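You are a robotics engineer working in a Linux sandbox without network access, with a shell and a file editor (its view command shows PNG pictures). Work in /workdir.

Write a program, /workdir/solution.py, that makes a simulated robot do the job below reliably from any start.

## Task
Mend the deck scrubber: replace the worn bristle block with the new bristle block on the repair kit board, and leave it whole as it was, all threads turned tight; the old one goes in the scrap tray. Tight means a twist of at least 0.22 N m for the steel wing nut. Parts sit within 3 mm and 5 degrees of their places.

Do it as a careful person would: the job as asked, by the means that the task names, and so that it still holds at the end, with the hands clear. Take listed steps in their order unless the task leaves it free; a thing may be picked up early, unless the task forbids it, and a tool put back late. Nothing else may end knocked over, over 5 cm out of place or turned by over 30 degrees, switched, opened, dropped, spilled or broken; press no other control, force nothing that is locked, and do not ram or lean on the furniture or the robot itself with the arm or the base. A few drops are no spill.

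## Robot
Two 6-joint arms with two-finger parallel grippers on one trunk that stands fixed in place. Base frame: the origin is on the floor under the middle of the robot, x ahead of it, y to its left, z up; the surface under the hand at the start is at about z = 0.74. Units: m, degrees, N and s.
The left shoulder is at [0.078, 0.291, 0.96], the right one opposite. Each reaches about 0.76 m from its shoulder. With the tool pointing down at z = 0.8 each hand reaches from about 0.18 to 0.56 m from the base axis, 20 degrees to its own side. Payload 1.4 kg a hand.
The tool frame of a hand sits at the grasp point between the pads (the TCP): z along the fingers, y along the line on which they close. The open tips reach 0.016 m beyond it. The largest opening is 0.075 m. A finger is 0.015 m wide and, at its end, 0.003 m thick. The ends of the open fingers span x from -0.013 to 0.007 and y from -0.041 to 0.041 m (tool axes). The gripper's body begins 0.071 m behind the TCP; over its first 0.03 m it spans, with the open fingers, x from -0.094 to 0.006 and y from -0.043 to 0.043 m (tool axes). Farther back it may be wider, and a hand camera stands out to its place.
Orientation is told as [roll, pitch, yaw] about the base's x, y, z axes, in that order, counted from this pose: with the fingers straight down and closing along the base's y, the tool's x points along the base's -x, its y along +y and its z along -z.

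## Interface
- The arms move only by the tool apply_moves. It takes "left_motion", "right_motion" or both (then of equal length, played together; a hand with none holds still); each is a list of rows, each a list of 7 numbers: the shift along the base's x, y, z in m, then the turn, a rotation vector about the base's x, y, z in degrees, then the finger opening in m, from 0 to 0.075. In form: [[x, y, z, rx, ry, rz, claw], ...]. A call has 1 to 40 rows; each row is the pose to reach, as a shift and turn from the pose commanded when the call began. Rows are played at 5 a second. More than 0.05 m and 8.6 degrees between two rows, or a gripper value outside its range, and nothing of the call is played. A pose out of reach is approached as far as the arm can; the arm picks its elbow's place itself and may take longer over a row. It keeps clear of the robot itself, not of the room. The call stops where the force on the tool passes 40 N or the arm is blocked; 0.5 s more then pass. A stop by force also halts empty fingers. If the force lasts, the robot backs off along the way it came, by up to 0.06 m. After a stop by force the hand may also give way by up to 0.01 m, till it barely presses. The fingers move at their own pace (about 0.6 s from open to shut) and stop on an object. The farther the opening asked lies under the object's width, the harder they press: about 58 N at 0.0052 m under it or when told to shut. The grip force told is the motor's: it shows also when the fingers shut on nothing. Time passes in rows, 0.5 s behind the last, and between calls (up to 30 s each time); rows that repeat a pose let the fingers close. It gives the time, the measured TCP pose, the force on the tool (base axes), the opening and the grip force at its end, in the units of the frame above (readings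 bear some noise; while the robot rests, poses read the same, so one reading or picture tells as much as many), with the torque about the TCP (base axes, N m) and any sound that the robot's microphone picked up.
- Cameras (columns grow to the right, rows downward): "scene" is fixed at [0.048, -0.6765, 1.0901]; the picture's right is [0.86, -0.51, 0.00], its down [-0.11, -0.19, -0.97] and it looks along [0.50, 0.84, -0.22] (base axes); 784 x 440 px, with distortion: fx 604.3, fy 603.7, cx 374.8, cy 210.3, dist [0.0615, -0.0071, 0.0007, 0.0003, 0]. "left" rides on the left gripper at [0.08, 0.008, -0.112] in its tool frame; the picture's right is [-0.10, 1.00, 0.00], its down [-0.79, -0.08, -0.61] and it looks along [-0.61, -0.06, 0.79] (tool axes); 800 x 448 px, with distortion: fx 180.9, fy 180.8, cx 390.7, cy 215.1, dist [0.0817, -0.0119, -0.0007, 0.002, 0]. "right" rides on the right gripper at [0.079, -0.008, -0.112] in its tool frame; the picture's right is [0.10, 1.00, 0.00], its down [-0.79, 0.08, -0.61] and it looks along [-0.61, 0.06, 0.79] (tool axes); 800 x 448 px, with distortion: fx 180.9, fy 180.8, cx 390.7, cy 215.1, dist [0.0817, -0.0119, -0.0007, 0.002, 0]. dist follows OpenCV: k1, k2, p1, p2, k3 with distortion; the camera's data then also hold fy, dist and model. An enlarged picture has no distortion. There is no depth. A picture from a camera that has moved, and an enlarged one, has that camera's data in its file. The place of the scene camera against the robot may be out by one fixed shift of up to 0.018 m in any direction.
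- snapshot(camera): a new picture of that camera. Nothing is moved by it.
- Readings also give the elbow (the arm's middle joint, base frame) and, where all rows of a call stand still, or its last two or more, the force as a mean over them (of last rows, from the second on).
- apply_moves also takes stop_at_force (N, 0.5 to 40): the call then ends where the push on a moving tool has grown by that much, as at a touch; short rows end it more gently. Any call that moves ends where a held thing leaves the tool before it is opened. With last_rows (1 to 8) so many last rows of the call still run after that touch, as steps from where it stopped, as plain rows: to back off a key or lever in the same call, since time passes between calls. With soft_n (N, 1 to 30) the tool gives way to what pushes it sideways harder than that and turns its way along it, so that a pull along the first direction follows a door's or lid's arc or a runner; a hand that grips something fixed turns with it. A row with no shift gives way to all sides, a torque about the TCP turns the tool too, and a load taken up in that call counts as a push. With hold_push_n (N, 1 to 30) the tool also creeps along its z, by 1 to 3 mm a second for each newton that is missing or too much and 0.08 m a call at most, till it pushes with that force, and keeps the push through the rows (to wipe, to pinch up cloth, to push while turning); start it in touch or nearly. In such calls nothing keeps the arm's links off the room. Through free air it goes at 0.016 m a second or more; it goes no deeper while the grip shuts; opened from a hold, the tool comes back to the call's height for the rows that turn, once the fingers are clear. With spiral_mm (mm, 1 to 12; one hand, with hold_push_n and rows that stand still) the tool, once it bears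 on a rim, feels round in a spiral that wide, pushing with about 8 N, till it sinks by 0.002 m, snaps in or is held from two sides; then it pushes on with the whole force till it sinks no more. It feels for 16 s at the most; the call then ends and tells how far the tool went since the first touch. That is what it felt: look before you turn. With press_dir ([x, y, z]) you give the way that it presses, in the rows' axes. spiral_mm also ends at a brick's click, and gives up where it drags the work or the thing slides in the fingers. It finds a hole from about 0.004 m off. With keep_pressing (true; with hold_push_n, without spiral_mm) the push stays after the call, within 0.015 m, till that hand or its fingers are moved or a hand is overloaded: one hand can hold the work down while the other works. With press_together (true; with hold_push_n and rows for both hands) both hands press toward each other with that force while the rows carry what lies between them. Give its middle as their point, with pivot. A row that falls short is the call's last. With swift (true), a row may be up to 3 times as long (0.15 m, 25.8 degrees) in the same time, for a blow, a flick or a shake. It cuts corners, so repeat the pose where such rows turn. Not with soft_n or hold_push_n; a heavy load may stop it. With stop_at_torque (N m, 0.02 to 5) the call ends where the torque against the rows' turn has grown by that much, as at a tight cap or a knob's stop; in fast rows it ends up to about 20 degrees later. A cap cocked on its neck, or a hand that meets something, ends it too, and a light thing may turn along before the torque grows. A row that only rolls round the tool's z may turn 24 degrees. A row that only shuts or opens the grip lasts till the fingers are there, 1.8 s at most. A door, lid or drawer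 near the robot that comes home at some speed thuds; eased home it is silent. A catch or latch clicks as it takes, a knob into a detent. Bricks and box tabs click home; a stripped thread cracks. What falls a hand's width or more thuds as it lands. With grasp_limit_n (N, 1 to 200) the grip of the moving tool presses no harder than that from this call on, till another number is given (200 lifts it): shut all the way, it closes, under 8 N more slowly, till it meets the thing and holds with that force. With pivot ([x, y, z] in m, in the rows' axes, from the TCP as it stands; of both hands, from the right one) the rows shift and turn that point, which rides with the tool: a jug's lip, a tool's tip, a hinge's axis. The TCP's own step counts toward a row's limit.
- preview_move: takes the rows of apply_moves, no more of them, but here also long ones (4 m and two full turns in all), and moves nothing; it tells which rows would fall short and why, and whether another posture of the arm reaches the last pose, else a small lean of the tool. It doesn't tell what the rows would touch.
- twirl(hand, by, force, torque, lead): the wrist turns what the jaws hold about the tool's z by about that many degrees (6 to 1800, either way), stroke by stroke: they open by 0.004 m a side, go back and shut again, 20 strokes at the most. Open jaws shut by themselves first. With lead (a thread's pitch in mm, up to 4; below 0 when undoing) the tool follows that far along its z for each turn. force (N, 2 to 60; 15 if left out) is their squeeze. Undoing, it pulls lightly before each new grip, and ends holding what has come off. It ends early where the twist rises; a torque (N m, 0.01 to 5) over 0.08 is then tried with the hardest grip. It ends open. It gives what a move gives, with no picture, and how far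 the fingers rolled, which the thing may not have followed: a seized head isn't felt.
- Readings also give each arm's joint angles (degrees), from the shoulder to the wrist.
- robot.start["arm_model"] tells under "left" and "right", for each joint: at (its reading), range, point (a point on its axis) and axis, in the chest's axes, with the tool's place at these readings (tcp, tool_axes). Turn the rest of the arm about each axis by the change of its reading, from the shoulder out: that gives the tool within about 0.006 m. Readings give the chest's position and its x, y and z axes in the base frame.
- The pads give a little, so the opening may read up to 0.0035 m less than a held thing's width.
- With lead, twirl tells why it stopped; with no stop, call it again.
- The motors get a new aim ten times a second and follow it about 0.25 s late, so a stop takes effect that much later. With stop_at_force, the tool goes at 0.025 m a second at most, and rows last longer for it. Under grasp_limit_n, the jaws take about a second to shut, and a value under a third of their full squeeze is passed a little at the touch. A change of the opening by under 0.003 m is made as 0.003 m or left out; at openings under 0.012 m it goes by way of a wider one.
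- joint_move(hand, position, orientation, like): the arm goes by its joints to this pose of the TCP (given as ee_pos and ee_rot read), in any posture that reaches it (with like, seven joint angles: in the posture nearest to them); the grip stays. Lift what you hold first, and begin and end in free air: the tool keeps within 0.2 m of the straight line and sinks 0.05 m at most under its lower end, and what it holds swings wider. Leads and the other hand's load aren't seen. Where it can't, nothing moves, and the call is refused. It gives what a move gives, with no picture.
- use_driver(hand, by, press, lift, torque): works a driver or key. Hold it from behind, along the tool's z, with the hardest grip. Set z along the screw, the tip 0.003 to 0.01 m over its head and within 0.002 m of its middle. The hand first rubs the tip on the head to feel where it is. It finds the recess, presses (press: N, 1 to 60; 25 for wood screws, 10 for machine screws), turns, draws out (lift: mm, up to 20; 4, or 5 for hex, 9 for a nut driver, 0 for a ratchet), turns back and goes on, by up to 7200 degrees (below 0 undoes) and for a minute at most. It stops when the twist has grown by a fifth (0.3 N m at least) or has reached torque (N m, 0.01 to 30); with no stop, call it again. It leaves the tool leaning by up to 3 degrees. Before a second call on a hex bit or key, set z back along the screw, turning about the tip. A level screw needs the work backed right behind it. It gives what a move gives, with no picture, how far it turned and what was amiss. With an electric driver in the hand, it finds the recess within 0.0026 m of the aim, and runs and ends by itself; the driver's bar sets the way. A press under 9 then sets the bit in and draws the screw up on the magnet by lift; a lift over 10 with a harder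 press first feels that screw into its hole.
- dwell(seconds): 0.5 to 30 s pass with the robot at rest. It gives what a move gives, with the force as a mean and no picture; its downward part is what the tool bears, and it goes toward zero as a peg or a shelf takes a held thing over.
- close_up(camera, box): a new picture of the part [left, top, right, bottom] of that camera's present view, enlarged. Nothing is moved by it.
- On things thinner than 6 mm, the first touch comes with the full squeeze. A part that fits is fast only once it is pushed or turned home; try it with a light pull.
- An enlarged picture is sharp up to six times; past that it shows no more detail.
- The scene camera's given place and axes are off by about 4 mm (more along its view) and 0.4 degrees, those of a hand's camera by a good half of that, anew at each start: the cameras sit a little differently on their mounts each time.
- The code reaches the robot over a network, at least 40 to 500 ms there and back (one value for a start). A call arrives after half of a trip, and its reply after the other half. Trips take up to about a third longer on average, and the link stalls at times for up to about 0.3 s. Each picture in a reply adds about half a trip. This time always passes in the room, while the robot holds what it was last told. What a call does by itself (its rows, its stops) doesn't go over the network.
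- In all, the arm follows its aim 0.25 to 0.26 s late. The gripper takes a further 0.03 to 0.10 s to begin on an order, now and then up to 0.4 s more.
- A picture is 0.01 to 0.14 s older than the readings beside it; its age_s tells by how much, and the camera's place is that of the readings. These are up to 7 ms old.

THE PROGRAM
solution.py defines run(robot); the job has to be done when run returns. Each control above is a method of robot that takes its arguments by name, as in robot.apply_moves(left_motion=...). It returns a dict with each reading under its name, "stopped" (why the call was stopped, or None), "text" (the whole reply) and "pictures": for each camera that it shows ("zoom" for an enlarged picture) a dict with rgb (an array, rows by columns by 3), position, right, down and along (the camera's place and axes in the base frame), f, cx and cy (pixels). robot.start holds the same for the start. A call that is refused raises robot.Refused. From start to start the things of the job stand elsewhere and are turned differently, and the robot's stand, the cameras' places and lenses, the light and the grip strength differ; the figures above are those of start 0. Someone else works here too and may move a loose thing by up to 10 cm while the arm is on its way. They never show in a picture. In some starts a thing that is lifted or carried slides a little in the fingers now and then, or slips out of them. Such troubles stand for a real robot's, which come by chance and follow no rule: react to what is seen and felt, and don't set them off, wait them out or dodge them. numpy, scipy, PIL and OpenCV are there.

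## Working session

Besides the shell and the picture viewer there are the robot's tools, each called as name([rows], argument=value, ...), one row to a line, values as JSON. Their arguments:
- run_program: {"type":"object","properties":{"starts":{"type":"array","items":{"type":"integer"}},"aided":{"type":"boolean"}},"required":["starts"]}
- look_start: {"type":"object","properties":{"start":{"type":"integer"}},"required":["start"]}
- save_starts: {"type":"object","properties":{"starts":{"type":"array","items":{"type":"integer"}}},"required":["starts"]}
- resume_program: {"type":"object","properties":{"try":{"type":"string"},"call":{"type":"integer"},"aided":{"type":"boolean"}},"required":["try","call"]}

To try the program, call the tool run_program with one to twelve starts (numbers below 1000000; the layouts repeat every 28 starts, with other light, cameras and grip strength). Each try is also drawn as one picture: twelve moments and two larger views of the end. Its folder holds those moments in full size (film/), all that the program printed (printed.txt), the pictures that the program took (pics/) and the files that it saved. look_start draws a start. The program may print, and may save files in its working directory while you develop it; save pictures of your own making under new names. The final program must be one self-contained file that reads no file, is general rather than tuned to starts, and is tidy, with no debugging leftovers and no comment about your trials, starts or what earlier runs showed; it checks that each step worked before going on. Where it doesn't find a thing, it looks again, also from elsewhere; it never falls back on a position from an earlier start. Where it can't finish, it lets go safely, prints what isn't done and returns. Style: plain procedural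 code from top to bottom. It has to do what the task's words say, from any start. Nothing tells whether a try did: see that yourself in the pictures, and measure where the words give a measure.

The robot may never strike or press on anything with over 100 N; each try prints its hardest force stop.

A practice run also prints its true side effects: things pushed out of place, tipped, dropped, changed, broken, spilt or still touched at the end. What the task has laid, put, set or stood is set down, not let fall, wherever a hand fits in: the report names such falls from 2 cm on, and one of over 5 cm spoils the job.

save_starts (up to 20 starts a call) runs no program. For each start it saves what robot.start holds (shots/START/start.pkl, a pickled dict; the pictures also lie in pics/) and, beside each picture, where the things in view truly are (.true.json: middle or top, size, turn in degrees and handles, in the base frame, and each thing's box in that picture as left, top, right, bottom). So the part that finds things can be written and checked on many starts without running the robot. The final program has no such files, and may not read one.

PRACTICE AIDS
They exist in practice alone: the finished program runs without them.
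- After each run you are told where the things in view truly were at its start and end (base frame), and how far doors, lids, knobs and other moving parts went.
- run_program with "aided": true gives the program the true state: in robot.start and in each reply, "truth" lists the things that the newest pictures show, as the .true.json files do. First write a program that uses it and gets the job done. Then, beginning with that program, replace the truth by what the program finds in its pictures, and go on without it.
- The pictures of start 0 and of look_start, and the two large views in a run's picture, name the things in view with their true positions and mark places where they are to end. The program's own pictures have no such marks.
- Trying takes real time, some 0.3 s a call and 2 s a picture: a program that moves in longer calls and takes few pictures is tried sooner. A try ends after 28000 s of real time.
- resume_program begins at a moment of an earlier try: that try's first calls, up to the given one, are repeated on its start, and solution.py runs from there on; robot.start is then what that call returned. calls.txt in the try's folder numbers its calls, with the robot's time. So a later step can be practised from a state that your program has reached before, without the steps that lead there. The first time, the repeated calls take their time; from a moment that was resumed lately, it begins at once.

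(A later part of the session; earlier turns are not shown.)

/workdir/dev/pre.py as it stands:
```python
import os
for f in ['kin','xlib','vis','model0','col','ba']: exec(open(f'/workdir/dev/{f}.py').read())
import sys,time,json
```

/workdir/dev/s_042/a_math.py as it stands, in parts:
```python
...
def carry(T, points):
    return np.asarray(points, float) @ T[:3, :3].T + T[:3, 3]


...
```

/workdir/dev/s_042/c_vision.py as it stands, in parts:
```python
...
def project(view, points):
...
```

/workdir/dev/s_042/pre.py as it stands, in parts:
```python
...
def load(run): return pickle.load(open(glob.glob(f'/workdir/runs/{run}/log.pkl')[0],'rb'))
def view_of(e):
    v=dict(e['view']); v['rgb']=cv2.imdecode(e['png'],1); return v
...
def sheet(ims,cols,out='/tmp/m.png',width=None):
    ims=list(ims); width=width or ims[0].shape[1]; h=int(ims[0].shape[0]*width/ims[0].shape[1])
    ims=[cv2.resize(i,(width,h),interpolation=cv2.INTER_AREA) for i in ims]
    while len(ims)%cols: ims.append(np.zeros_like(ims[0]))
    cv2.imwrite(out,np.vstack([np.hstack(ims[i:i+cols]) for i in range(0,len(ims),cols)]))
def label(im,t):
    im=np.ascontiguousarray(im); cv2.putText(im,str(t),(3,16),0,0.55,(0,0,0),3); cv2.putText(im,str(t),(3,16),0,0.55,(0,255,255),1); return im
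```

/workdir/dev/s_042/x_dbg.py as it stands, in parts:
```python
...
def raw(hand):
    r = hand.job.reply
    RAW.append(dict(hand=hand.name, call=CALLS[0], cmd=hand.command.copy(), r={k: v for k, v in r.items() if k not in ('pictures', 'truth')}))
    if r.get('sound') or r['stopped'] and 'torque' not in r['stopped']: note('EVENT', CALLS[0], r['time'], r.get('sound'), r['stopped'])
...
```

```bash
cd /workdir/dev/s; cat rw.py; python3 - <<'E'
import pickle,numpy as np
np.set_printoptions(precision=1,suppress=True,linewidth=200)
def show(run,t0,t1,full=False):
    R=pickle.load(open(f'/workdir/runs/{run}/raw.pkl','rb'))
    for e in R:
        r=e['r']; n=e['hand']
        if t0<=r['time']<=t1:
            print(e['call'],r['time'],n,'cmd',e['cmd'][:3,3],'pos',np.array(r[n+'_ee_pos'])*1000,r[n+'_ee_rot'],r[n+'_joint angles'],r[n+'_ft_force'],r['stopped'], r['text'].split('time:')[0][:330].replace('\n',' '))
show('042_start72',860,876); print()
show('042_start57',482,487); print()
show('042_start57',508,517); print()
show('042_start65',650,664); print()
show('042_start65',806,813)
s=pickle.load(open('/workdir/runs/042_start65/cp_nut_on.pkl','rb'))[0]
print(s.left.arm.limits.T, s.left.belief, s.right.belief)
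E
```

```text
exec(open('/workdir/dev/s/pre.py').read())
R=pickle.load(open(f'/workdir/runs/{sys.argv[1]}/raw.pkl','rb')); a,b=int(sys.argv[2]),int(sys.argv[3])
for e in R:
    if a<=e['call']<=b:
        r=e['r']; n=e['hand']; p=np.array(r[n+'_ee_pos'])*1000
        extra=[l for l in r['text'].split('\n') if not l.startswith(('left_','right_','time','chest'))]
        print(e['call'],r['time'],n,'pos',p,'rot',r[n+'_ee_rot'],'lag',e['cmd'][:3,3]-p,'F',r[n+'_ft_force'],'w',r[n+'_gripper_width'],r[n+'_finger_force'],'q' if len(sys.argv)>4 else '',r[n+'_joint angles'] if len(sys.argv)>4 else '',' '.join(extra)[:200])
584 864.1 left cmd [477.4  26.  843.2] pos [478.1  27.5 840.7] [-2.6, -4.4, 87.2] [30.3, 52.0, 0.0, 60.6, 67.1, 95.1, 117.4] [8.0, -4.2, -0.3] None 
586 866.5 left cmd [475.4  22.9 832. ] pos [476.   26.3 829.4] [-2.8, -4.4, 87.1] [30.6, 52.1, 0.0, 63.1, 64.4, 95.2, 117.6] [6.2, -3.9, -0.8] None 
587 867.5 left cmd [475.4  21.1 821.5] pos [475.9  26.3 829.3] [-2.7, -4.4, 87.1] [30.6, 52.1, 0.0, 63.1, 64.4, 95.2, 117.6] [6.5, -2.8, -0.6] None 
588 868.8 left cmd [475.9  26.3 829.3] pos [475.9  26.3 829.4] [-2.7, -4.4, 87.1] [30.6, 52.1, 0.0, 63.2, 64.4, 95.2, 117.6] [5.9, -3.0, 0.1] None 
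589 869.8 left cmd [475.8  24.6 842.8] pos [477.6  26.  843.4] [-2.9, -4.3, 87.1] [30.5, 51.5, 0.0, 60.9, 67.0, 95.2, 117.6] [0.2, 0.5, -1.7] None 
590 870.9 left cmd [475.9  24.1 843. ] pos [476.5  25.2 843.4] [-3.0, -4.5, 87.0] [30.8, 51.4, 0.0, 61.2, 66.8, 95.4, 117.6] [-2.2, 2.1, -1.6] None 
592 873.4 left cmd [474.5  23.9 828. ] pos [475.8  24.5 831.9] [-3.3, -4.4, 87.0] [30.9, 51.6, 0.0, 63.4, 64.2, 95.4, 117.6] [0.1, -0.2, 1.3] None 
593 874.7 left cmd [473.9  24.1 814.2] pos [475.9  24.5 827.5] [-3.3, -4.4, 87.0] [30.9, 51.8, 0.0, 64.1, 63.2, 95.4, 117.7] [-0.6, 0.6, 1.5] None 

325 482.3 right cmd [ 426.8 -168.6  829.4] pos [ 425.6 -168.7  830.7] [0.9, -22.1, -92.5] [22.8, 35.9, 0.0, 91.1, 62.0, 110.3, 116.8] [0.3, -1.4, 1.4] None 
327 484.0 right cmd [ 429.7 -167.9  804.1] pos [ 428.6 -168.7  805.3] [1.1, -22.0, -92.8] [22.7, 38.6, 0.0, 92.8, 57.4, 110.3, 116.8] [-0.9, 0.4, 1.9] None 
328 485.4 right cmd [ 429.6 -167.4  787. ] pos [ 429.2 -169.   788.1] [1.9, -21.7, -93.2] [22.6, 40.0, 0.0, 94.9, 53.1, 110.3, 116.9] [0.0, -0.4, 1.6] None 
329 486.1 right cmd [ 428.9 -166.7  776.1] pos [ 429.2 -169.   788.1] [1.9, -21.7, -93.2] [22.6, 40.0, 0.0, 94.9, 53.2, 110.3, 116.9] [-0.2, 0.1, 0.9] None 

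356 508.1 right cmd [ 427.1 -164.2  806.1] pos [ 427.6 -165.6  803.3] [0.2, -16.9, -27.8] [20.7, 32.0, 0.0, 104.5, 32.0, 102.4, 47.2] [5.2, 2.1, -1.9] None 
358 509.3 right cmd [ 425.9 -164.   807.4] pos [ 426.  -165.7  804.5] [0.9, -18.1, -19.9] [20.8, 30.1, 0.0, 107.5, 27.8, 101.0, 39.1] [4.7, 1.1, -2.1] None 
359 510.2 right cmd [ 425.8 -163.8  807.3] pos [ 425.2 -165.4  804.7] [1.3, -18.4, -12.6] [20.7, 29.4, 0.0, 108.8, 25.6, 98.9, 31.7] [5.3, 2.3, -2.6] None 
361 511.4 right cmd [ 426.1 -163.8  807.2] pos [ 425.6 -164.5  804.4] [2.7, -18.8, -4.6] [20.0, 28.7, 0.0, 110.3, 22.8, 95.3, 23.3] [2.5, 2.1, -3.8] None 
362 512.5 right cmd [ 426.3 -164.1  807.1] pos [ 426.1 -165.3  804.7] [2.5, -18.7, 2.7] [19.7, 28.8, 0.0, 110.1, 22.5, 93.0, 16.1] [-3.9, -0.3, -1.0] None 
364 513.7 right cmd [ 423.5 -135.2  807. ] pos [ 422.1 -134.6  806.1] [3.0, -19.3, 3.1] [24.1, 29.5, 0.0, 108.7, 22.7, 93.9, 19.8] [-1.9, -1.0, 0.2] None 
365 514.7 right cmd [ 421.4 -106.7  806.3] pos [ 420.7 -106.5  805.5] [3.1, -19.5, 3.1] [27.9, 31.5, 0.0, 105.6, 23.9, 95.1, 23.3] [-5.7, -2.7, 0.0] None 
368 516.4 right cmd [428.5 -72.3 802.2] pos [422.1 -92.7 805.9] [-4.6, -18.6, 6.0] [32.1, 35.9, 0.0, 97.7, 31.6, 102.2, 25.2] [-7.3, -8.7, 16.4] None 

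447 652.3 right cmd [ 289.  -330.9  975.2] pos [ 288.1 -331.5  974.9] [-0.4, -7.8, 0.9] [-6.9, -6.8, 0.0, 111.3, 67.7, 89.4, -7.7] [2.1, -0.2, -0.9] None 
448 655.4 left cmd [379.3 -43.7 864.3] pos [379.3 -46.  864. ] [-3.5, -18.8, -37.5] [46.3, 39.5, 0.0, 77.7, 43.7, 89.4, 8.3] [-4.9, 5.1, -0.9] None 
449 656.3 left cmd [379.4 -43.8 845.9] pos [379.  -44.  846.3] [-3.4, -18.3, -37.6] [46.2, 40.6, 0.0, 79.8, 40.9, 89.3, 8.2] [-0.2, -0.4, 2.2] None 
451 658.0 left cmd [377.7 -44.4 797.2] pos [376.6 -44.2 798. ] [-3.3, -18.0, -38.0] [46.4, 44.7, 0.0, 84.3, 32.7, 89.4, 8.0] [-0.1, -0.8, 2.3] None 

586 806.7 right cmd [456.8  11.3 812.3] pos [451.5   9.1 816.5] [-3.9, -8.3, -43.1] [36.3, 67.6, 0.0, 36.1, 78.7, 98.9, 79.9] [-0.2, 0.4, 0.5] None 
589 808.9 right cmd [456.8  11.3 812.3] pos [453.7   9.9 816.9] [-3.6, -8.7, -42.9] [36.4, 68.0, 0.0, 35.1, 78.8, 99.2, 79.7] [-3.1, -2.6, 0.8] None 
590 810.2 right cmd [454.8  11.  834.7] pos [452.8  11.5 836.4] [-3.1, -8.9, -42.8] [36.6, 67.3, 0.0, 32.0, 82.1, 99.3, 79.7] [3.5, 2.6, -1.1] None 
591 811.4 right cmd [443.5   4.1 858. ] pos [440.9   4.1 857.2] [5.1, -7.8, -43.8] [35.9, 48.5, 0.0, 63.0, 62.0, 96.8, 78.9] [-2.6, -1.7, -1.8] None 
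592 812.3 right cmd [452.8  11.5 836.4] pos [449.8  11.8 842.4] [5.4, -7.9, -43.8] [36.0, 52.2, 0.0, 59.8, 61.2, 96.8, 79.0] [-0.7, -0.3, -0.3] None 
[[-148.  -88.    2.  -88.    2. -118.]
 [ 173.  118.  175.   88.  178.  118.]] [  0.    1.4  -1.1   3.4   1.2  -5.6 433.   22.  746.4  45.9] [  0.   -0.4   0.1  -3.1  -0.1   2.6 457.1  27.4 752.7  45.1]
```

```bash
cd /workdir/dev/s; python3 - <<'E'
import pickle,numpy as np
from scipy.spatial.transform import Rotation
np.set_printoptions(precision=1,suppress=True,linewidth=200)
def show(run,calls):
    R=pickle.load(open(f'/workdir/runs/{run}/raw.pkl','rb'))
    for e in R:
        r=e['r']; n=e['hand']
        if e['call'] in calls:
            print(e['call'],Rotation.from_matrix(e['cmd'][:3,:3]@np.diag([-1,1,-1])).as_euler('xyz',degrees=True),r[n+'_ee_rot'],[l for l in r['text'].split('\n') if not l.startswith(('left_','right_','time','chest'))])
show('042_start72',[586,587,593]); print()
show('042_start57',[328,329,368]); print()
show('042_start65',[583,586,589,590,591,592,593,594])
E
grep -n "^59[0-2]\b" /workdir/runs/042_start65/calls.txt | cut -c1-400;  grep -A12 "^MET" /workdir/runs/042_start57/notes.txt | head -20; grep -B6 "^MET" /workdir/runs/042_start57/notes.txt | grep "#"; grep -B4 "lost sight" /workdir/runs/042_start65/notes.txt | grep "#"
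```

```text
586 [-3.2 -4.8 87.7] [-2.8, -4.4, 87.1] ["left joints allow a turn about the tool's z of: [70.0, 0.0]"]
587 [-3.5 -4.9 87.9] [-2.7, -4.4, 87.1] ['left hand out of reach, approached as far as the arm can: row 1 (row 1: joint 6 at its end (1 is at the shoulder); short by 0.005 m and 1.0 degrees)', "left joints allow a turn about the tool's z of: [60.0, 0.0]"]
593 [-3.2 -5.1 87.9] [-3.3, -4.4, 87.0] ['left hand out of reach, approached as far as the arm can: row 2 (row 2: joint 6 at its end (1 is at the shoulder); short by 0.005 m and 1.0 degrees)', "left joints allow a turn about the tool's z of: [70.0, 0.0]"]

328 [  2.5 -21.8 -94.7] [1.9, -21.7, -93.2] ["right joints allow a turn about the tool's z of: [0.0, -240.0]"]
329 [  2.4 -22.  -95.1] [1.9, -21.7, -93.2] ['right hand out of reach, approached as far as the arm can: row 1 (row 1: joint 6 at its end (1 is at the shoulder); short by 0.004 m and 1.0 degrees)', "right joints allow a turn about the tool's z of: [0.0, -240.0]"]
368 [  0.9 -20.    5.3] [-4.6, -18.6, 6.0] ["right joints allow a turn about the tool's z of: [90.0, -150.0]"]

583 [-13.1  -8.8 -42.7] [-5.2, -7.9, -43.4] ["right joints allow a turn about the tool's z of: [30.0, 0.0]"]
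586 [-11.6 -10.  -41.9] [-3.9, -8.3, -43.1] ["right joints allow a turn about the tool's z of: [30.0, -10.0]"]
589 [-11.6 -10.  -41.9] [-3.6, -8.7, -42.9] ["right joints allow a turn about the tool's z of: [30.0, -10.0]"]
590 [-11.5 -10.1 -42. ] [-3.1, -8.9, -42.8] ["right joints allow a turn about the tool's z of: [30.0, -10.0]"]
591 [ -3.1  -8.9 -42.8] [5.1, -7.8, -43.8] ["right joints allow a turn about the tool's z of: [30.0, -200.0]"]
592 [ -3.1  -8.9 -42.8] [5.4, -7.9, -43.8] ["right joints allow a turn about the tool's z of: [30.0, -200.0]"]
593 [  5.4  -7.9 -43.8] [5.3, -7.9, -43.8] ["right joints allow a turn about the tool's z of: [30.0, -200.0]"]
594 [ -3.7  -6.5 -41.9] [-3.4, -6.3, -41.3] ["right joints allow a turn about the tool's z of: [30.0, -10.0]"]
590:590 810.2 s apply_moves
591:591 811.4 s apply_moves
592:592 812.3 s apply_moves
MET t 516.4 tip [ -53.09 -145.16   46.22] yaw 1.6 lag [ 7.84 19.93 -3.68] F [-7.89 -8.17 16.4 ] w 29.8 57.0  
TROUBLE the new block has met something on its way 517.6
CHECKPOINT trouble369 call 369 t 517.6
see new block [ -39.88 -196.85   27.63    0.83    1.89   -0.63] 0.31
      #126 c372 t520
see new block [ -33.9  -198.2     7.22   -1.78   -8.95   -0.39] 0.51
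      #127 c372 t520
see new block [ -37.1  -198.22    1.91   -0.15    0.1    -0.56] 0.68
      #128 c372 t520
   held new block [ -0.6   -1.28 -28.76  -1.71   0.24  -0.38] all [  0.17  -1.89 -27.08  -2.54  -0.15  -0.19] w 29.4 at [ -37.1  -198.22    1.91] 0.68
lowered [1.3, 4.2, 12.1] t 523.5 tip [ -28.01 -207.68   43.99] yaw -0.23 lag [-0.62 -0.2  -2.46] F [-7.39 -0.99 12.1 ] w 29.4 57.0  
   set down new block [ -36.85 -208.53    2.04   -1.08    0.31    0.01]
see new block [ -36.03 -207.57    1.84   -1.37    0.66    0.15] 0.7
      #124 c366 t515
      #125 c367 t515
      #152 c452 t658
      #153 c454 t661
```

```bash
cd /workdir/dev/s; cat > off.py <<'E'
import pickle,numpy as np,sys,glob
from scipy.spatial.transform import Rotation
np.set_printoptions(precision=1,suppress=True,linewidth=200)
for run in sys.argv[1:]:
  for d in sorted(glob.glob(f'/workdir/runs/{run}')):
    R=pickle.load(open(f'{d}/raw.pkl','rb')); last={}; k=0
    for e in R:
        r=e['r']; n=e['hand']
        Rr=Rotation.from_euler('xyz',r[n+'_ee_rot'],degrees=True).as_matrix()@np.diag([-1,1,-1])
        o=Rotation.from_matrix(e['cmd'][:3,:3]@Rr.T).as_rotvec(degrees=True); p=e['cmd'][:3,3]-np.array(r[n+'_ee_pos'])*1000
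        big=np.linalg.norm(o[:2])>5
        extra=[l for l in r['text'].split('\n') if not l.startswith(('left_','right_','time','chest','left joints','right joints'))]
        if (big!=last.get(n,False)) or any('reach' in l for l in extra):
            k+=1
            if k<12: print(d[-11:],e['call'],n,o,p,r[n+'_joint angles'],' '.join(extra)[:170].replace('out of reach, approached as far as the arm can','OOR').replace('(1 is at the shoulder)',''))
        last[n]=big
E
python3 off.py '042_*'; python3 rw.py 042_start65 565 584 q | cut -c1-230
```

```text
042_start57 22 left [ -0.8   9.4 126.9] [ 14.1 -26.2   0.4] [30.1, 52.4, 0.0, 67.4, 51.0, 85.0, -10.3] stopped in row 10 (left hand): the torque grew by the amount asked; the commanded pose is now the measured one
042_start57 23 left [0.1 0.5 1.3] [-0.5 -1.1 -1.3] [30.0, 52.5, 0.0, 67.2, 51.1, 85.1, -9.3] 
042_start57 64 left [ -2.9   9.3 127.7] [ 13.8 -26.4   1. ] [30.5, 51.5, 0.0, 68.8, 49.6, 85.7, -9.4] stopped in row 12 (left hand): the torque grew by the amount asked; the commanded pose is now the measured one
042_start57 65 left [-0.4  0.4  0.9] [-1.6 -1.  -0.7] [30.5, 51.6, 0.0, 68.7, 49.6, 85.9, -8.0] 
042_start57 77 left [ -1.4   9.  124.1] [ 14.6 -26.1   0. ] [30.2, 52.3, 0.0, 67.0, 51.3, 85.5, -8.4] stopped in row 12 (left hand): the torque grew by the amount asked; the commanded pose is now the measured one
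042_start57 78 left [-0.4  0.   1. ] [-0.3 -1.7 -1.5] [30.2, 52.3, 0.0, 67.1, 51.2, 85.6, -6.9] 
042_start57 329 right [-0.4 -0.5 -1.7] [ -0.3   2.3 -12. ] [22.6, 40.0, 0.0, 94.9, 53.2, 110.3, 116.9] right hand OOR: row 1 (row 1: joint 6 at its end ; short by 0.004 m and 1.0 degrees)
042_start57 368 right [ 5.3 -0.9  1.2] [ 6.4 20.4 -3.7] [32.1, 35.9, 0.0, 97.7, 31.6, 102.2, 25.2] 
042_start57 369 right [ 1.  -1.5  1. ] [ 4.6  4.2 -3.3] [28.3, 34.1, 0.0, 101.1, 27.7, 96.0, 23.4] 
042_start57 572 left [  -4.5  -10.8 -137.6] [ 9.4 27.7 -5.3] [29.0, 54.6, 0.0, 61.2, 61.3, 91.9, 73.9] stopped in row 9 (left hand): the torque grew by the amount asked; the commanded pose is now the measured one
042_start57 573 left [-0.1 -0.5 -0.6] [ 0.5 -1.  -1. ] [28.8, 54.6, 0.0, 61.2, 61.0, 91.8, 71.7] 
042_start58 22 left [  6.1  -2.3 126.2] [ 12.1 -27.1  -2.3] [30.1, 59.5, 0.0, 54.6, 62.4, 87.7, -14.0] stopped in row 10 (left hand): the torque grew by the amount asked; the commanded pose is now the measured one
042_start58 23 left [ 0.  -0.   1.2] [ 0.3 -0.7 -0.2] [30.0, 58.9, 0.0, 55.7, 61.4, 87.8, -12.8] 
042_start58 68 left [0.3 0.3 4.6] [-0.1 -1.8 -0.1] [39.3, 72.6, 0.0, 34.4, 87.3, 128.7, 107.4] left hand OOR: row 11 (row 11: joint 4 at its end ; short by 0.003 m and 4.0 degrees)
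042_start58 101 left [  6.3  -1.3 123.3] [  9.4 -28.3  -2.6] [30.2, 59.2, 0.0, 54.8, 62.2, 87.9, -12.2] stopped in row 12 (left hand): the torque grew by the amount asked; the commanded pose is now the measured one
042_start58 102 left [-0.1 -0.1  1.3] [-1.  -1.8 -0.3] [30.1, 59.6, 0.0, 54.1, 62.7, 87.8, -11.2] 
042_start58 113 left [  6.1  -2.  123.6] [ 10.  -29.7  -2.6] [30.3, 59.2, 0.0, 54.7, 62.6, 88.3, -12.1] stopped in row 12 (left hand): the torque grew by the amount asked; the commanded pose is now the measured one
042_start58 114 left [-0.4  0.1  1.3] [-0.1 -2.3 -1. ] [30.2, 59.4, 0.0, 54.4, 62.7, 88.1, -11.1] 
042_start58 627 left [  -9.8    2.3 -155.1] [12.  30.  -0.3] [29.5, 60.8, 0.0, 52.1, 70.2, 95.9, 87.1] stopped in row 6 (left hand): the torque grew by the amount asked; the commanded pose is now the measured one
042_start58 628 left [ 0.2 -0.3 -1.2] [-0.1  0.7  1.2] [29.5, 61.1, 0.0, 51.4, 70.6, 96.0, 85.8] 
042_start58 671 left [  -7.2    0.7 -109.5] [17.1 19.6 -2.7] [29.2, 59.9, 0.0, 53.7, 64.4, 92.9, 40.3] stopped in row 3 (left hand): the torque grew by the amount asked; the commanded pose is now the measured one
042_start58 672 left [ 0.4  0.2 -1.2] [0.  2.2 0.4] [29.5, 59.7, 0.0, 54.0, 64.0, 93.1, 39.4] 
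042_start59 22 right [  3.4  -6.4 126.4] [28.1 -8.4 -3.1] [38.3, 59.8, 0.0, 53.1, 61.2, 91.0, 34.8] stopped in row 10 (right hand): the torque grew by the amount asked; the commanded pose is now the measured one
042_start59 23 right [-0.6 -0.2  1.3] [ 0.1 -2.1 -1.4] [38.3, 59.4, 0.0, 53.8, 60.5, 91.0, 33.6] 
042_start59 91 right [  2.1  -6.4 125.5] [28.  -7.9 -3.3] [38.5, 58.5, 0.0, 55.4, 59.5, 91.3, 33.7] stopped in row 12 (right hand): the torque grew by the amount asked; the commanded pose is now the measured one
042_start59 92 right [-0.3 -0.2  1.1] [-0.1 -1.2 -1.4] [38.5, 59.1, 0.0, 54.5, 60.1, 91.2, 32.4] 
042_start59 129 right [  0.4  -6.3 125. ] [26.8 -8.1 -2.6] [38.4, 57.4, 0.0, 57.8, 57.5, 91.5, 33.1] stopped in row 12 (right hand): the torque grew by the amount asked; the commanded pose is now the measured one
042_start59 130 right [-0.1 -0.2  1.2] [-0.8 -0.9  0.3] [38.5, 57.5, 0.0, 57.7, 57.5, 91.3, 31.8] 
042_start59 141 right [  1.3  -6.5 123.7] [26.8 -7.6 -4. ] [38.4, 57.5, 0.0, 57.4, 58.1, 91.3, 33.2] stopped in row 11 (right hand): the torque grew by the amount asked; the commanded pose is now the measured one
042_start59 142 right [0.1 0.1 0. ] [-0.4 -0.6 -0.8] [38.6, 57.5, 0.0, 57.5, 57.8, 91.4, 30.8] 
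042_start59 574 right [  -5.2    3.  -140.8] [-13.3  29.3   1.4] [39.7, 61.7, 0.0, 48.2, 66.5, 82.6, -50.2] stopped in row 9 (right hand): the torque grew by the amount asked; the commanded pose is now the measured one
042_start59 575 right [ 0.1 -0.1 -1.1] [-0.4  1.3  0. ] [39.6, 61.2, 0.0, 49.1, 65.7, 82.7, -48.8] 
042_start59 586 right [  -4.9    3.5 -137.3] [-12.6  27.8   0.2] [39.8, 61.1, 0.0, 49.2, 65.5, 82.7, -48.7] stopped in row 9 (right hand): the torque grew by the amount asked; the commanded pose is now the measured one
042_start60 22 right [ -8.2  -9.1 126.1] [ 25.  -12.8  -0.8] [41.0, 54.9, 0.0, 61.9, 52.5, 94.0, 41.8] stopped in row 10 (right hand): the torque grew by the amount asked; the commanded pose is now the measured one
042_start60 23 right [-0.  -0.3  1.2] [-0.3 -0.1  0.7] [40.9, 55.0, 0.0, 61.6, 52.6, 93.7, 40.3] 
042_start60 37 right [-3.8 -3.3 39.2] [ 2.4 -5.7  0. ] [45.2, 34.4, 0.0, 110.5, -9.2, 105.0, 20.7] stopped in row 10 (right hand): the torque grew by the amount asked; the commanded pose is now the measured one
042_start60 38 right [-0.8  0.2  1.2] [-2.5  0.4  0.3] [45.0, 34.4, 0.0, 110.1, -8.4, 104.1, 20.1] 
042_start60 66 right [-10.8 -11.  123.9] [ 24.6 -12.9  -1. ] [41.1, 52.2, 0.0, 66.0, 49.5, 94.0, 40.8] stopped in row 11 (right hand): the torque grew by the amount asked; the commanded pose is now the measured one
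042_start60 67 right [-0.2 -0.2  1.2] [ 0.4 -0.5 -1.2] [41.1, 52.4, 0.0, 65.7, 49.6, 93.8, 39.5] 
042_start60 82 right [-4.2 -3.3 38.7] [ 3.1 -5.9  0.1] [44.7, 34.0, 0.0, 111.4, -10.5, 103.7, 19.0] stopped in row 10 (right hand): the torque grew by the amount asked; the commanded pose is now the measured one
042_start60 83 right [-0.9  0.3  1.2] [-1.5 -1.  -0.4] [44.8, 34.1, 0.0, 110.7, -9.3, 103.3, 18.7] 
042_start60 104 right [-11.6 -11.2 124. ] [ 25.1 -12.8  -0.9] [41.1, 51.5, 0.0, 67.4, 48.3, 94.1, 40.3] stopped in row 11 (right hand): the torque grew by the amount asked; the commanded pose is now the measured one
042_start60 105 right [-0.3 -0.3  1.3] [-0.5  0.2 -0.8] [40.9, 51.5, 0.0, 67.4, 48.2, 93.7, 39.0] 
042_start60 118 right [-12.3 -12.2 122.4] [ 24.4 -12.1   1.4] [41.2, 50.6, 0.0, 69.2, 46.6, 93.9, 39.4] stopped in row 10 (right hand): the torque grew by the amount asked; the commanded pose is now the measured one
042_start61 22 right [  1.7  -5.6 126.3] [ 24.2 -14.4  -3.8] [38.9, 58.3, 0.0, 55.9, 59.2, 91.7, 39.8] stopped in row 10 (right hand): the torque grew by the amount asked; the commanded pose is now the measured one
042_start61 23 right [-0.2 -0.1  1.5] [-0.5 -0.9 -0.4] [39.0, 58.6, 0.0, 55.4, 59.6, 91.7, 38.8] 
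042_start61 64 right [ -1.9  -6.1 124.8] [ 24.  -14.4  -2.7] [39.2, 56.0, 0.0, 60.0, 55.8, 92.7, 39.3] stopped in row 12 (right hand): the torque grew by the amount asked; the commanded pose is now the measured one
042_start61 65 right [-0.1  0.4  1.1] [-1.7 -1.4 -1.2] [39.1, 56.1, 0.0, 59.9, 55.8, 92.3, 37.8] 
042_start61 99 right [ -1.8  -7.6 123.6] [ 26.8 -12.8  -1.2] [39.1, 55.4, 0.0, 60.6, 55.9, 91.8, 38.1] stopped in row 12 (right hand): the torque grew by the amount asked; the commanded pose is now the measured one
042_start61 100 right [-0.2 -0.2  1.4] [ 0.6 -0.6 -0.8] [39.1, 55.3, 0.0, 60.9, 55.5, 91.8, 37.0] 
042_start61 113 right [ -1.4  -7.3 123.8] [ 26.3 -12.8  -3.4] [39.1, 55.0, 0.0, 61.1, 55.6, 91.9, 38.3] stopped in row 11 (right hand): the torque grew by the amount asked; the commanded pose is now the measured one
042_start61 114 right [ 0.1 -0.4  0.8] [ 1.4 -0.4 -1.1] [39.2, 55.9, 0.0, 59.6, 56.8, 91.8, 36.7] 
042_start61 125 right [  0.   -6.2 121.7] [ 25.8 -12.5  -3.2] [38.9, 56.7, 0.0, 58.0, 58.0, 91.6, 36.2] stopped in row 12 (right hand): the torque grew by the amount asked; the commanded pose is now the measured one
042_start61 126 right [-0.2 -0.4  0.8] [ 1.2 -0.1 -1.6] [39.0, 56.5, 0.0, 58.4, 57.5, 91.5, 34.7] 
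042_start61 531 right [  -4.2    3.  -140. ] [-5.4 32.4  1.9] [39.8, 60.3, 0.0, 50.3, 65.5, 82.9, -45.6] stopped in row 9 (right hand): the torque grew by the amount asked; the commanded pose is now the measured one
042_start62 28 left [-0.1 -0.1  4.2] [-0.6 -1.4  0.3] [30.2, 57.3, 0.0, 58.9, 57.8, 87.6, -9.4] left hand OOR: row 1 (row 1: the arm can't take that pose from this posture; short by 0.0 m and 5.0 degrees)
042_start62 57 left [ 0.2 -0.1  3.5] [ 2.5 -1.7 -0.1] [29.4, 56.7, 0.0, 59.6, 63.6, 95.0, 78.1] left hand OOR: row 1 (row 1: the arm can't take that pose from this posture; short by 0.0 m and 4.0 degrees)
042_start62 564 left [  -5.    -2.1 -141.3] [19.4 22.7 -1.4] [29.7, 57.7, 0.0, 56.1, 65.4, 94.7, 68.4] stopped in row 9 (left hand): the torque grew by the amount asked; the commanded pose is now the measured one
042_start62 565 left [ 0.2 -0.3 -1.2] [0.8 0.5 0.3] [29.8, 57.6, 0.0, 56.4, 65.0, 94.7, 67.3] 
042_start62 577 left [  -7.7   -2.5 -138.3] [20.6 23.6 -2.3] [29.5, 59.3, 0.0, 53.3, 67.6, 94.1, 67.5] stopped in row 9 (left hand): the torque grew by the amount asked; the commanded pose is now the measured one
042_start62 578 left [-0.  -0.5 -1.4] [1.3 0.4 1.1] [29.6, 59.4, 0.0, 53.2, 67.6, 94.1, 66.4] 
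042_start62 590 left [  -5.5   -2.6 -138.1] [18.5 22.6 -1.9] [29.6, 57.7, 0.0, 56.3, 65.0, 94.6, 67.0] stopped in row 9 (left hand): the torque grew by the amount asked; the commanded pose is now the measured one
042_start62 591 left [ 0.  -0.1 -0.7] [ 0.4  0.3 -0.1] [29.7, 58.1, 0.0, 55.7, 65.4, 94.5, 65.3] 
042_start63 63 left [ -3.4   4.1 125. ] [  7.1 -29.3   0. ] [31.4, 53.5, 0.0, 64.9, 52.6, 87.9, -14.0] stopped in row 12 (left hand): the torque grew by the amount asked; the commanded pose is now the measured one
042_start63 64 left [-0.4  0.3  1.2] [-0.9 -1.7 -1.2] [31.3, 53.6, 0.0, 64.8, 52.6, 87.9, -12.9] 
042_start63 75 left [ -4.    3.8 124.1] [  7.5 -28.1  -0.2] [31.7, 53.6, 0.0, 64.9, 52.3, 88.2, -13.3] stopped in row 12 (left hand): the torque grew by the amount asked; the commanded pose is now the measured one
042_start63 76 left [-0.2  0.   1.1] [-1.4 -0.6 -0.6] [31.5, 53.6, 0.0, 64.9, 52.3, 88.3, -12.0] 
042_start63 87 left [ -4.7   4.6 122.7] [  7.2 -27.7  -0.2] [31.5, 52.7, 0.0, 66.1, 51.4, 88.2, -11.9] stopped in row 12 (left hand): the torque grew by the amount asked; the commanded pose is now the measured one
042_start63 88 left [-0.1 -0.   0.7] [-0.3 -0.2 -0.8] [31.5, 53.0, 0.0, 65.6, 51.8, 88.4, -10.1] 
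042_start64 22 left [ -4.9   4.6 126.9] [ 11.4 -27.7  -0.7] [31.4, 53.2, 0.0, 65.8, 51.6, 87.6, -13.6] stopped in row 10 (left hand): the torque grew by the amount asked; the commanded pose is now the measured one
042_start64 23 left [-0.5 -0.2  1.4] [ 0.5 -1.3 -1. ] [31.5, 53.3, 0.0, 65.6, 51.7, 87.9, -12.4] 
042_start64 535 left [  -0.2   -5.5 -138.6] [14.4 23.3 -2.4] [30.4, 55.1, 0.0, 60.3, 61.3, 94.8, 70.3] stopped in row 9 (left hand): the torque grew by the amount asked; the commanded pose is now the measured one
042_start64 536 left [ 0.  -0.5 -0.9] [ 0.9 -0.6  0.1] [30.5, 55.0, 0.0, 60.4, 61.0, 94.7, 68.7] 
042_start64 640 left [   6.8   -6.5 -156.9] [10.8 30.6 -3. ] [30.9, 52.8, 0.0, 65.9, 58.0, 96.2, 91.0] stopped in row 5 (left hand): the torque grew by the amount asked; the commanded pose is now the measured one
042_start64 641 left [ 0.5 -0.1 -1.4] [-0.2  1.1 -1.7] [31.0, 52.9, 0.0, 65.9, 57.9, 96.3, 90.0] 
042_start64 685 left [   5.    -4.4 -107.4] [19.3 16.4 -1.7] [31.0, 51.9, 0.0, 67.9, 51.2, 94.2, 39.5] stopped in row 3 (left hand): the torque grew by the amount asked; the commanded pose is now the measured one
042_start64 686 left [ 0.2 -0.2 -1.3] [-0.1  0.3 -1.3] [30.9, 52.0, 0.0, 67.9, 51.1, 93.9, 38.3] 
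042_start65 562 right [-4.   3.4  0.4] [ -8.7  -4.3 -11.2] [36.0, 72.0, 0.0, 22.0, 85.9, 98.0, 78.6] 
042_start65 593 right [ 0.1 -0.1  0. ] [-0.8 -0.2  3.6] [35.9, 52.2, 0.0, 57.5, 63.6, 96.8, 78.9] 
042_start65 601 right [  -6.3   -5.5 -137.1] [-13.6  29.8   1. ] [40.0, 65.4, 0.0, 40.9, 72.3, 85.4, -47.3] stopped in row 9 (right hand): the torque grew by the amount asked; the commanded pose is now the measured one
042_start65 602 right [ 0.2 -0.3 -1.1] [ 0.   0.5 -0.8] [39.9, 66.0, 0.0, 39.8, 72.9, 85.5, -45.9] 
042_start65 727 right [ 0.4  0.2 -3. ] [-1.5  1.  -1.4] [39.6, 61.7, 0.0, 49.2, 64.9, 86.5, -38.6] right hand OOR: row 1 (row 1: the arm can't take that pose from this posture; short by 0.0 m and 3.0 degrees)
042_start65 784 right [ 0.4  0.1 -3.1] [-1.7  2.5 -0.1] [39.7, 61.9, 0.0, 49.4, 63.6, 90.4, -6.4] right hand OOR: row 1 (row 1: the arm can't take that pose from this posture; short by 0.0 m and 4.0 degrees)
042_start66 22 left [ -4.6   7.9 126.9] [ 10.  -27.    0.4] [31.1, 52.3, 0.0, 67.5, 49.8, 86.5, -12.1] stopped in row 10 (left hand): the torque grew by the amount asked; the commanded pose is now the measured one
042_start66 23 left [-0.1  0.3  1.4] [-1.  -0.6 -0.3] [31.1, 52.1, 0.0, 67.7, 49.6, 86.7, -11.1] 
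042_start66 679 left [  -1.1  -10.8 -155.6] [10.2 27.7 -2.7] [29.9, 55.7, 0.0, 61.2, 61.1, 93.6, 87.6] stopped in row 6 (left hand): the torque grew by the amount asked; the commanded pose is now the measured one
042_start66 680 left [-0.2 -0.3 -1.4] [ 0.2 -0.   1.8] [29.9, 56.0, 0.0, 60.6, 61.5, 93.5, 86.5] 
042_start66 725 left [   0.5   -7.1 -107.1] [16.7 18.6 -3.1] [30.1, 54.3, 0.0, 63.5, 54.6, 91.1, 40.0] stopped in row 3 (left hand): the torque grew by the amount asked; the commanded pose is now the measured one
042_start66 726 left [ 0.2 -0.4 -1.3] [-0.2  1.5  0.3] [30.0, 54.8, 0.0, 62.5, 55.3, 91.0, 38.9] 
042_start72 23 left [ -8.1   4.9 126.7] [ 13.2 -25.4   0.6] [32.2, 51.3, 0.0, 69.0, 48.5, 88.7, -8.8] stopped in row 10 (left hand): the torque grew by the amount asked; the commanded pose is now the measured one
042_start72 24 left [-0.2  0.2  1.2] [-0.6  0.2  0.4] [32.4, 51.2, 0.0, 69.2, 48.2, 89.0, -7.3] 
042_start72 92 left [-12.5   5.7 126.8] [ 13.5 -26.2   1.4] [32.3, 49.2, 0.0, 72.1, 45.5, 88.9, -7.1] stopped in row 12 (left hand): the torque grew by the amount asked; the commanded pose is now the measured one
042_start72 93 left [-0.   0.5  1.1] [-1.3 -0.1 -1.3] [32.7, 50.2, 0.0, 70.5, 47.0, 89.8, -5.4] 
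042_start72 104 left [ -9.4   5.1 125.1] [ 12.1 -26.   -1.1] [32.4, 50.8, 0.0, 69.4, 47.9, 89.3, -6.4] stopped in row 12 (left hand): the torque grew by the amount asked; the commanded pose is now the measured one
042_start72 105 left [0.  0.2 1.3] [-1.6  0.  -0.7] [32.5, 50.9, 0.0, 69.2, 48.1, 89.4, -5.1] 
042_start72 116 left [ -9.6   5.1 124.3] [ 14.2 -25.3   0.4] [32.4, 50.9, 0.0, 69.2, 48.1, 89.3, -5.6] stopped in row 12 (left hand): the torque grew by the amount asked; the commanded pose is now the measured one
042_start72 117 left [-0.1  0.1  0.3] [-1.6 -0.2 -0.5] [32.4, 51.1, 0.0, 68.8, 48.4, 89.6, -3.4] 
042_start72 576 left [0.2 0.7 1.2] [ -3.2  -5.8 -10. ] [30.3, 50.8, 0.0, 62.5, 65.6, 95.8, 117.5] left hand OOR: row 1 (row 1: joint 6 at its end ; short by 0.005 m and 1.0 degrees)
042_start72 578 left [-0.1 -0.   1.2] [-0.4 -3.7 -4.2] [30.4, 52.8, 0.0, 63.3, 63.7, 95.4, 117.5] left hand OOR: row 1 (row 1: joint 6 at its end ; short by 0.004 m and 1.0 degrees)
042_start72 587 left [ 0.5 -0.9  0.7] [-0.5 -5.2 -7.8] [30.6, 52.1, 0.0, 63.1, 64.4, 95.2, 117.6] left hand OOR: row 1 (row 1: joint 6 at its end ; short by 0.005 m and 1.0 degrees)
565 789.2 right pos [458.5  16.  837.8] rot [-2.3, -7.6, -42.3] lag [-10.84  -9.75 -15.24] F [3.2, 1.2, 16.1] w 0.0029 52.4 q [36.2, 71.8, 0.0, 22.9, 86.1, 97.9, 78.7] right joints allow a turn about the tool's z of: [30.0, 0.0]
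566 790.1 right pos [457.4  16.  837.1] rot [-2.3, -7.6, -42.3] lag [-11.74 -11.69 -16.54] F [0.0, -0.8, 16.6] w 0.0029 51.7 q [36.3, 70.8, 0.0, 25.1, 84.9, 97.9, 78.8] right joints allow a turn about the tool's z of: [30.0, 0.0]
567 791.0 right pos [456.5  16.3 837.2] rot [-2.2, -7.7, -42.4] lag [-12.82 -13.92 -18.63] F [-0.7, -1.0, 18.1] w 0.0029 52.2 q [36.3, 69.7, 0.0, 27.1, 83.8, 98.0, 78.9] right joints allow a turn about the tool's z of: [30.0, 0.0]
570 793.0 right pos [438.2  -2.8 814.1] rot [-8.9, -8.3, -41.2] lag [ 1.08  0.62 -3.18] F [-6.5, -4.8, -0.8] w 0.0029 52.1 q [36.5, 69.4, 0.0, 33.6, 84.1, 99.9, 78.9] right joints allow a turn about the tool's z of: [30.0, -10.0]
571 793.9 right pos [439.3  -1.3 815. ] rot [-7.7, -8.5, -41.3] lag [ 1.98  1.12 -2.08] F [6.1, 4.1, -1.6] w 0.0029 52.0 q [36.6, 67.5, 0.0, 36.9, 81.5, 99.9, 79.0] right joints allow a turn about the tool's z of: [30.0, -10.0]
572 794.8 right pos [442.    0.5 816.6] rot [-7.1, -8.5, -41.5] lag [ 1.28  1.32 -1.68] F [3.2, 3.3, -0.4] w 0.0029 51.8 q [36.5, 67.7, 0.0, 36.1, 81.4, 99.7, 79.0] right joints allow a turn about the tool's z of: [30.0, -10.0]
573 795.6 right pos [442.8   2.2 820.2] rot [-6.8, -8.6, -41.5] lag [ 2.48  1.62 -3.28] F [6.9, 4.3, -0.7] w 0.0029 52.1 q [36.6, 67.9, 0.0, 34.8, 82.2, 99.8, 79.0] right joints allow a turn about the tool's z of: [30.0, -10.0]
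574 796.5 right pos [443.3   2.5 820.7] rot [-6.6, -8.6, -41.6] lag [ 3.98  3.32 -2.95] F [4.5, 2.7, 0.9] w 0.0029 51.7 q [36.6, 67.7, 0.0, 35.1, 81.9, 99.7, 79.1] right joints allow a turn about the tool's z of: [30.0, -10.0]
575 797.4 right pos [447.6   6.2 823.8] rot [-5.8, -8.7, -41.8] lag [ 1.68  1.62 -5.43] F [1.0, 0.0, 1.0] w 0.0029 51.7 q [36.6, 69.6, 0.0, 30.7, 83.8, 99.7, 79.2] right joints allow a turn about the tool's z of: [30.0, -10.0]
578 799.3 right pos [450.4   7.3 822.2] rot [-5.1, -8.4, -43.2] lag [ 2.6   2.48 -4.03] F [-2.5, -1.6, 0.1] w 0.0029 52.6 q [36.4, 69.6, 0.0, 30.8, 83.1, 99.2, 80.2] right joints allow a turn about the tool's z of: [30.0, 0.0]
579 800.2 right pos [449.    6.8 817.4] rot [-6.6, -7.9, -43.1] lag [4.86 3.9  0.96] F [6.4, 4.5, -1.6] w 0.0029 51.8 q [36.3, 73.6, 0.0, 24.2, 87.3, 99.0, 80.3] right joints allow a turn about the tool's z of: [30.0, 0.0]
580 801.1 right pos [453.6  10.2 821.4] rot [-4.8, -8.2, -43.4] lag [ 1.67  1.62 -1.04] F [-2.8, -2.0, -1.3] w 0.0029 51.7 q [36.3, 72.2, 0.0, 25.9, 85.3, 98.9, 80.3] right joints allow a turn about the tool's z of: [30.0, 0.0]
581 802.0 right pos [452.    9.9 822.5] rot [-5.6, -7.9, -43.3] lag [ 2.84  1.68 -1.63] F [5.4, 3.9, -2.6] w 0.0029 52.4 q [36.3, 74.9, 0.0, 20.4, 88.9, 98.7, 80.3] right joints allow a turn about the tool's z of: [30.0, 0.0]
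582 802.9 right pos [453.  10. 823.] rot [-5.2, -7.9, -43.4] lag [ 2.05  1.46 -2.06] F [-0.3, -0.3, -2.0] w 0.0029 52.1 q [36.3, 74.0, 0.0, 22.1, 87.7, 98.7, 80.3] right joints allow a turn about the tool's z of: [30.0, 0.0]
583 803.8 right pos [453.   10.  823.1] rot [-5.2, -7.9, -43.4] lag [ 1.86  1.3  -2.29] F [-0.4, -0.4, -1.9] w 0.0029 51.9 q [36.3, 74.0, 0.0, 22.1, 87.7, 98.7, 80.3] right joints allow a turn about the tool's z of: [30.0, 0.0]
```

```bash
cd /workdir/dev/s; for r in 31 34; do sed -n '/INJECTED DROP wing/,$p' /workdir/runs/041_start$r/notes.txt | grep -v "^look\|CHECK" | cut -c1-130 | head -17; done
```

```text
INJECTED DROP wing nut [-11.64  -2.41  44.86   0.2   -0.19  -4.88]
TROUBLE the wing nut slipped out of the fingers 412.6
      #72 c220 t418
   merits [0.22 0.23 0.22 0.18 0.22 0.21 0.2  0.2  0.19 0.2  0.19 0.21 0.16 0.21 0.21]
see wing nut [  0.62  -2.91  35.51  -0.01  -0.04 149.33] 0.36
      #73 c220 t418
      #74 c222 t421
   merits [0.18 0.15 0.16 0.12 0.14 0.16 0.11 0.1  0.13 0.14 0.15 0.13 0.19 0.15 0.17]
see wing nut [-54.22  11.06   0.     0.19   0.03 121.54] 0.35
      #75 c222 t421
      #76 c224 t424
   merits [0.17 0.16 0.18 0.14 0.13 0.13 0.09 0.12 0.14 0.14 0.11 0.11 0.14 0.14 0.18]
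see wing nut [-58.33 -10.76   0.01   0.12   0.01  22.21] 0.33
      #77 c224 t424
      #78 c226 t427
   merits [0.15 0.16 0.14 0.18 0.19 0.2  0.22 0.21 0.23 0.2  0.21 0.16 0.18 0.17 0.15]
see wing nut [29.91 17.08 65.3   0.11 -0.02 33.98] 0.36
INJECTED DROP wing nut [-11.25  -0.3   42.21   0.46   0.33  -4.76]
TROUBLE the wing nut slipped out of the fingers 373.4
      #70 c210 t378
   merits [0.21 0.16 0.14 0.14 0.17 0.16 0.16 0.15 0.17 0.16 0.18 0.21 0.17 0.18 0.19]
see wing nut [ 1.43 -1.94 35.52  0.09  0.04 60.54] 0.33
      #71 c210 t378
      #72 c212 t380
   merits [0.2  0.17 0.16 0.17 0.19 0.17 0.18 0.2  0.19 0.21 0.25 0.25 0.26 0.26 0.25]
see wing nut [-34.26 118.09  11.8   -0.04  -0.11 117.99] 0.27
      #73 c212 t380
      #74 c214 t383
   merits [0.2  0.18 0.18 0.17 0.17 0.11 0.12 0.14 0.16 0.14 0.19 0.18 0.18 0.2  0.19]
see wing nut [-51.91 -10.86   0.03   0.17   0.21 135.73] 0.32
      #75 c214 t383
      #76 c216 t386
   merits [0.16 0.15 0.15 0.2  0.19 0.23 0.26 0.18 0.18 0.2  0.16 0.17 0.14 0.16 0.17]
see wing nut [-1.39 -2.12 35.52 -0.09 -0.15 72.48] 0.27
```

```bash
cd /workdir/dev/s; python3 - <<'E'
exec(open('/workdir/dev/s/pre.py').read())
ims=[]
for run,idx in (('041_start31',(73,75,77)),('041_start34',(71,73,75))):
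    log=load(run)
    for i in idx:
        v=view_of(log[i]); u,w=project(v,carry(v['frame'],(-50,0,5))).astype(int)
        im=cv2.copyMakeBorder(v['rgb'][...,::-1],200,200,200,200,cv2.BORDER_CONSTANT)[w+200-100:w+200+100,u+200-130:u+200+130]
        ims.append(label(cv2.resize(im,None,fx=2,fy=2,interpolation=cv2.INTER_CUBIC),f'{run} {i}'))
sheet(ims,3)
E
```

```text
(no output)
```

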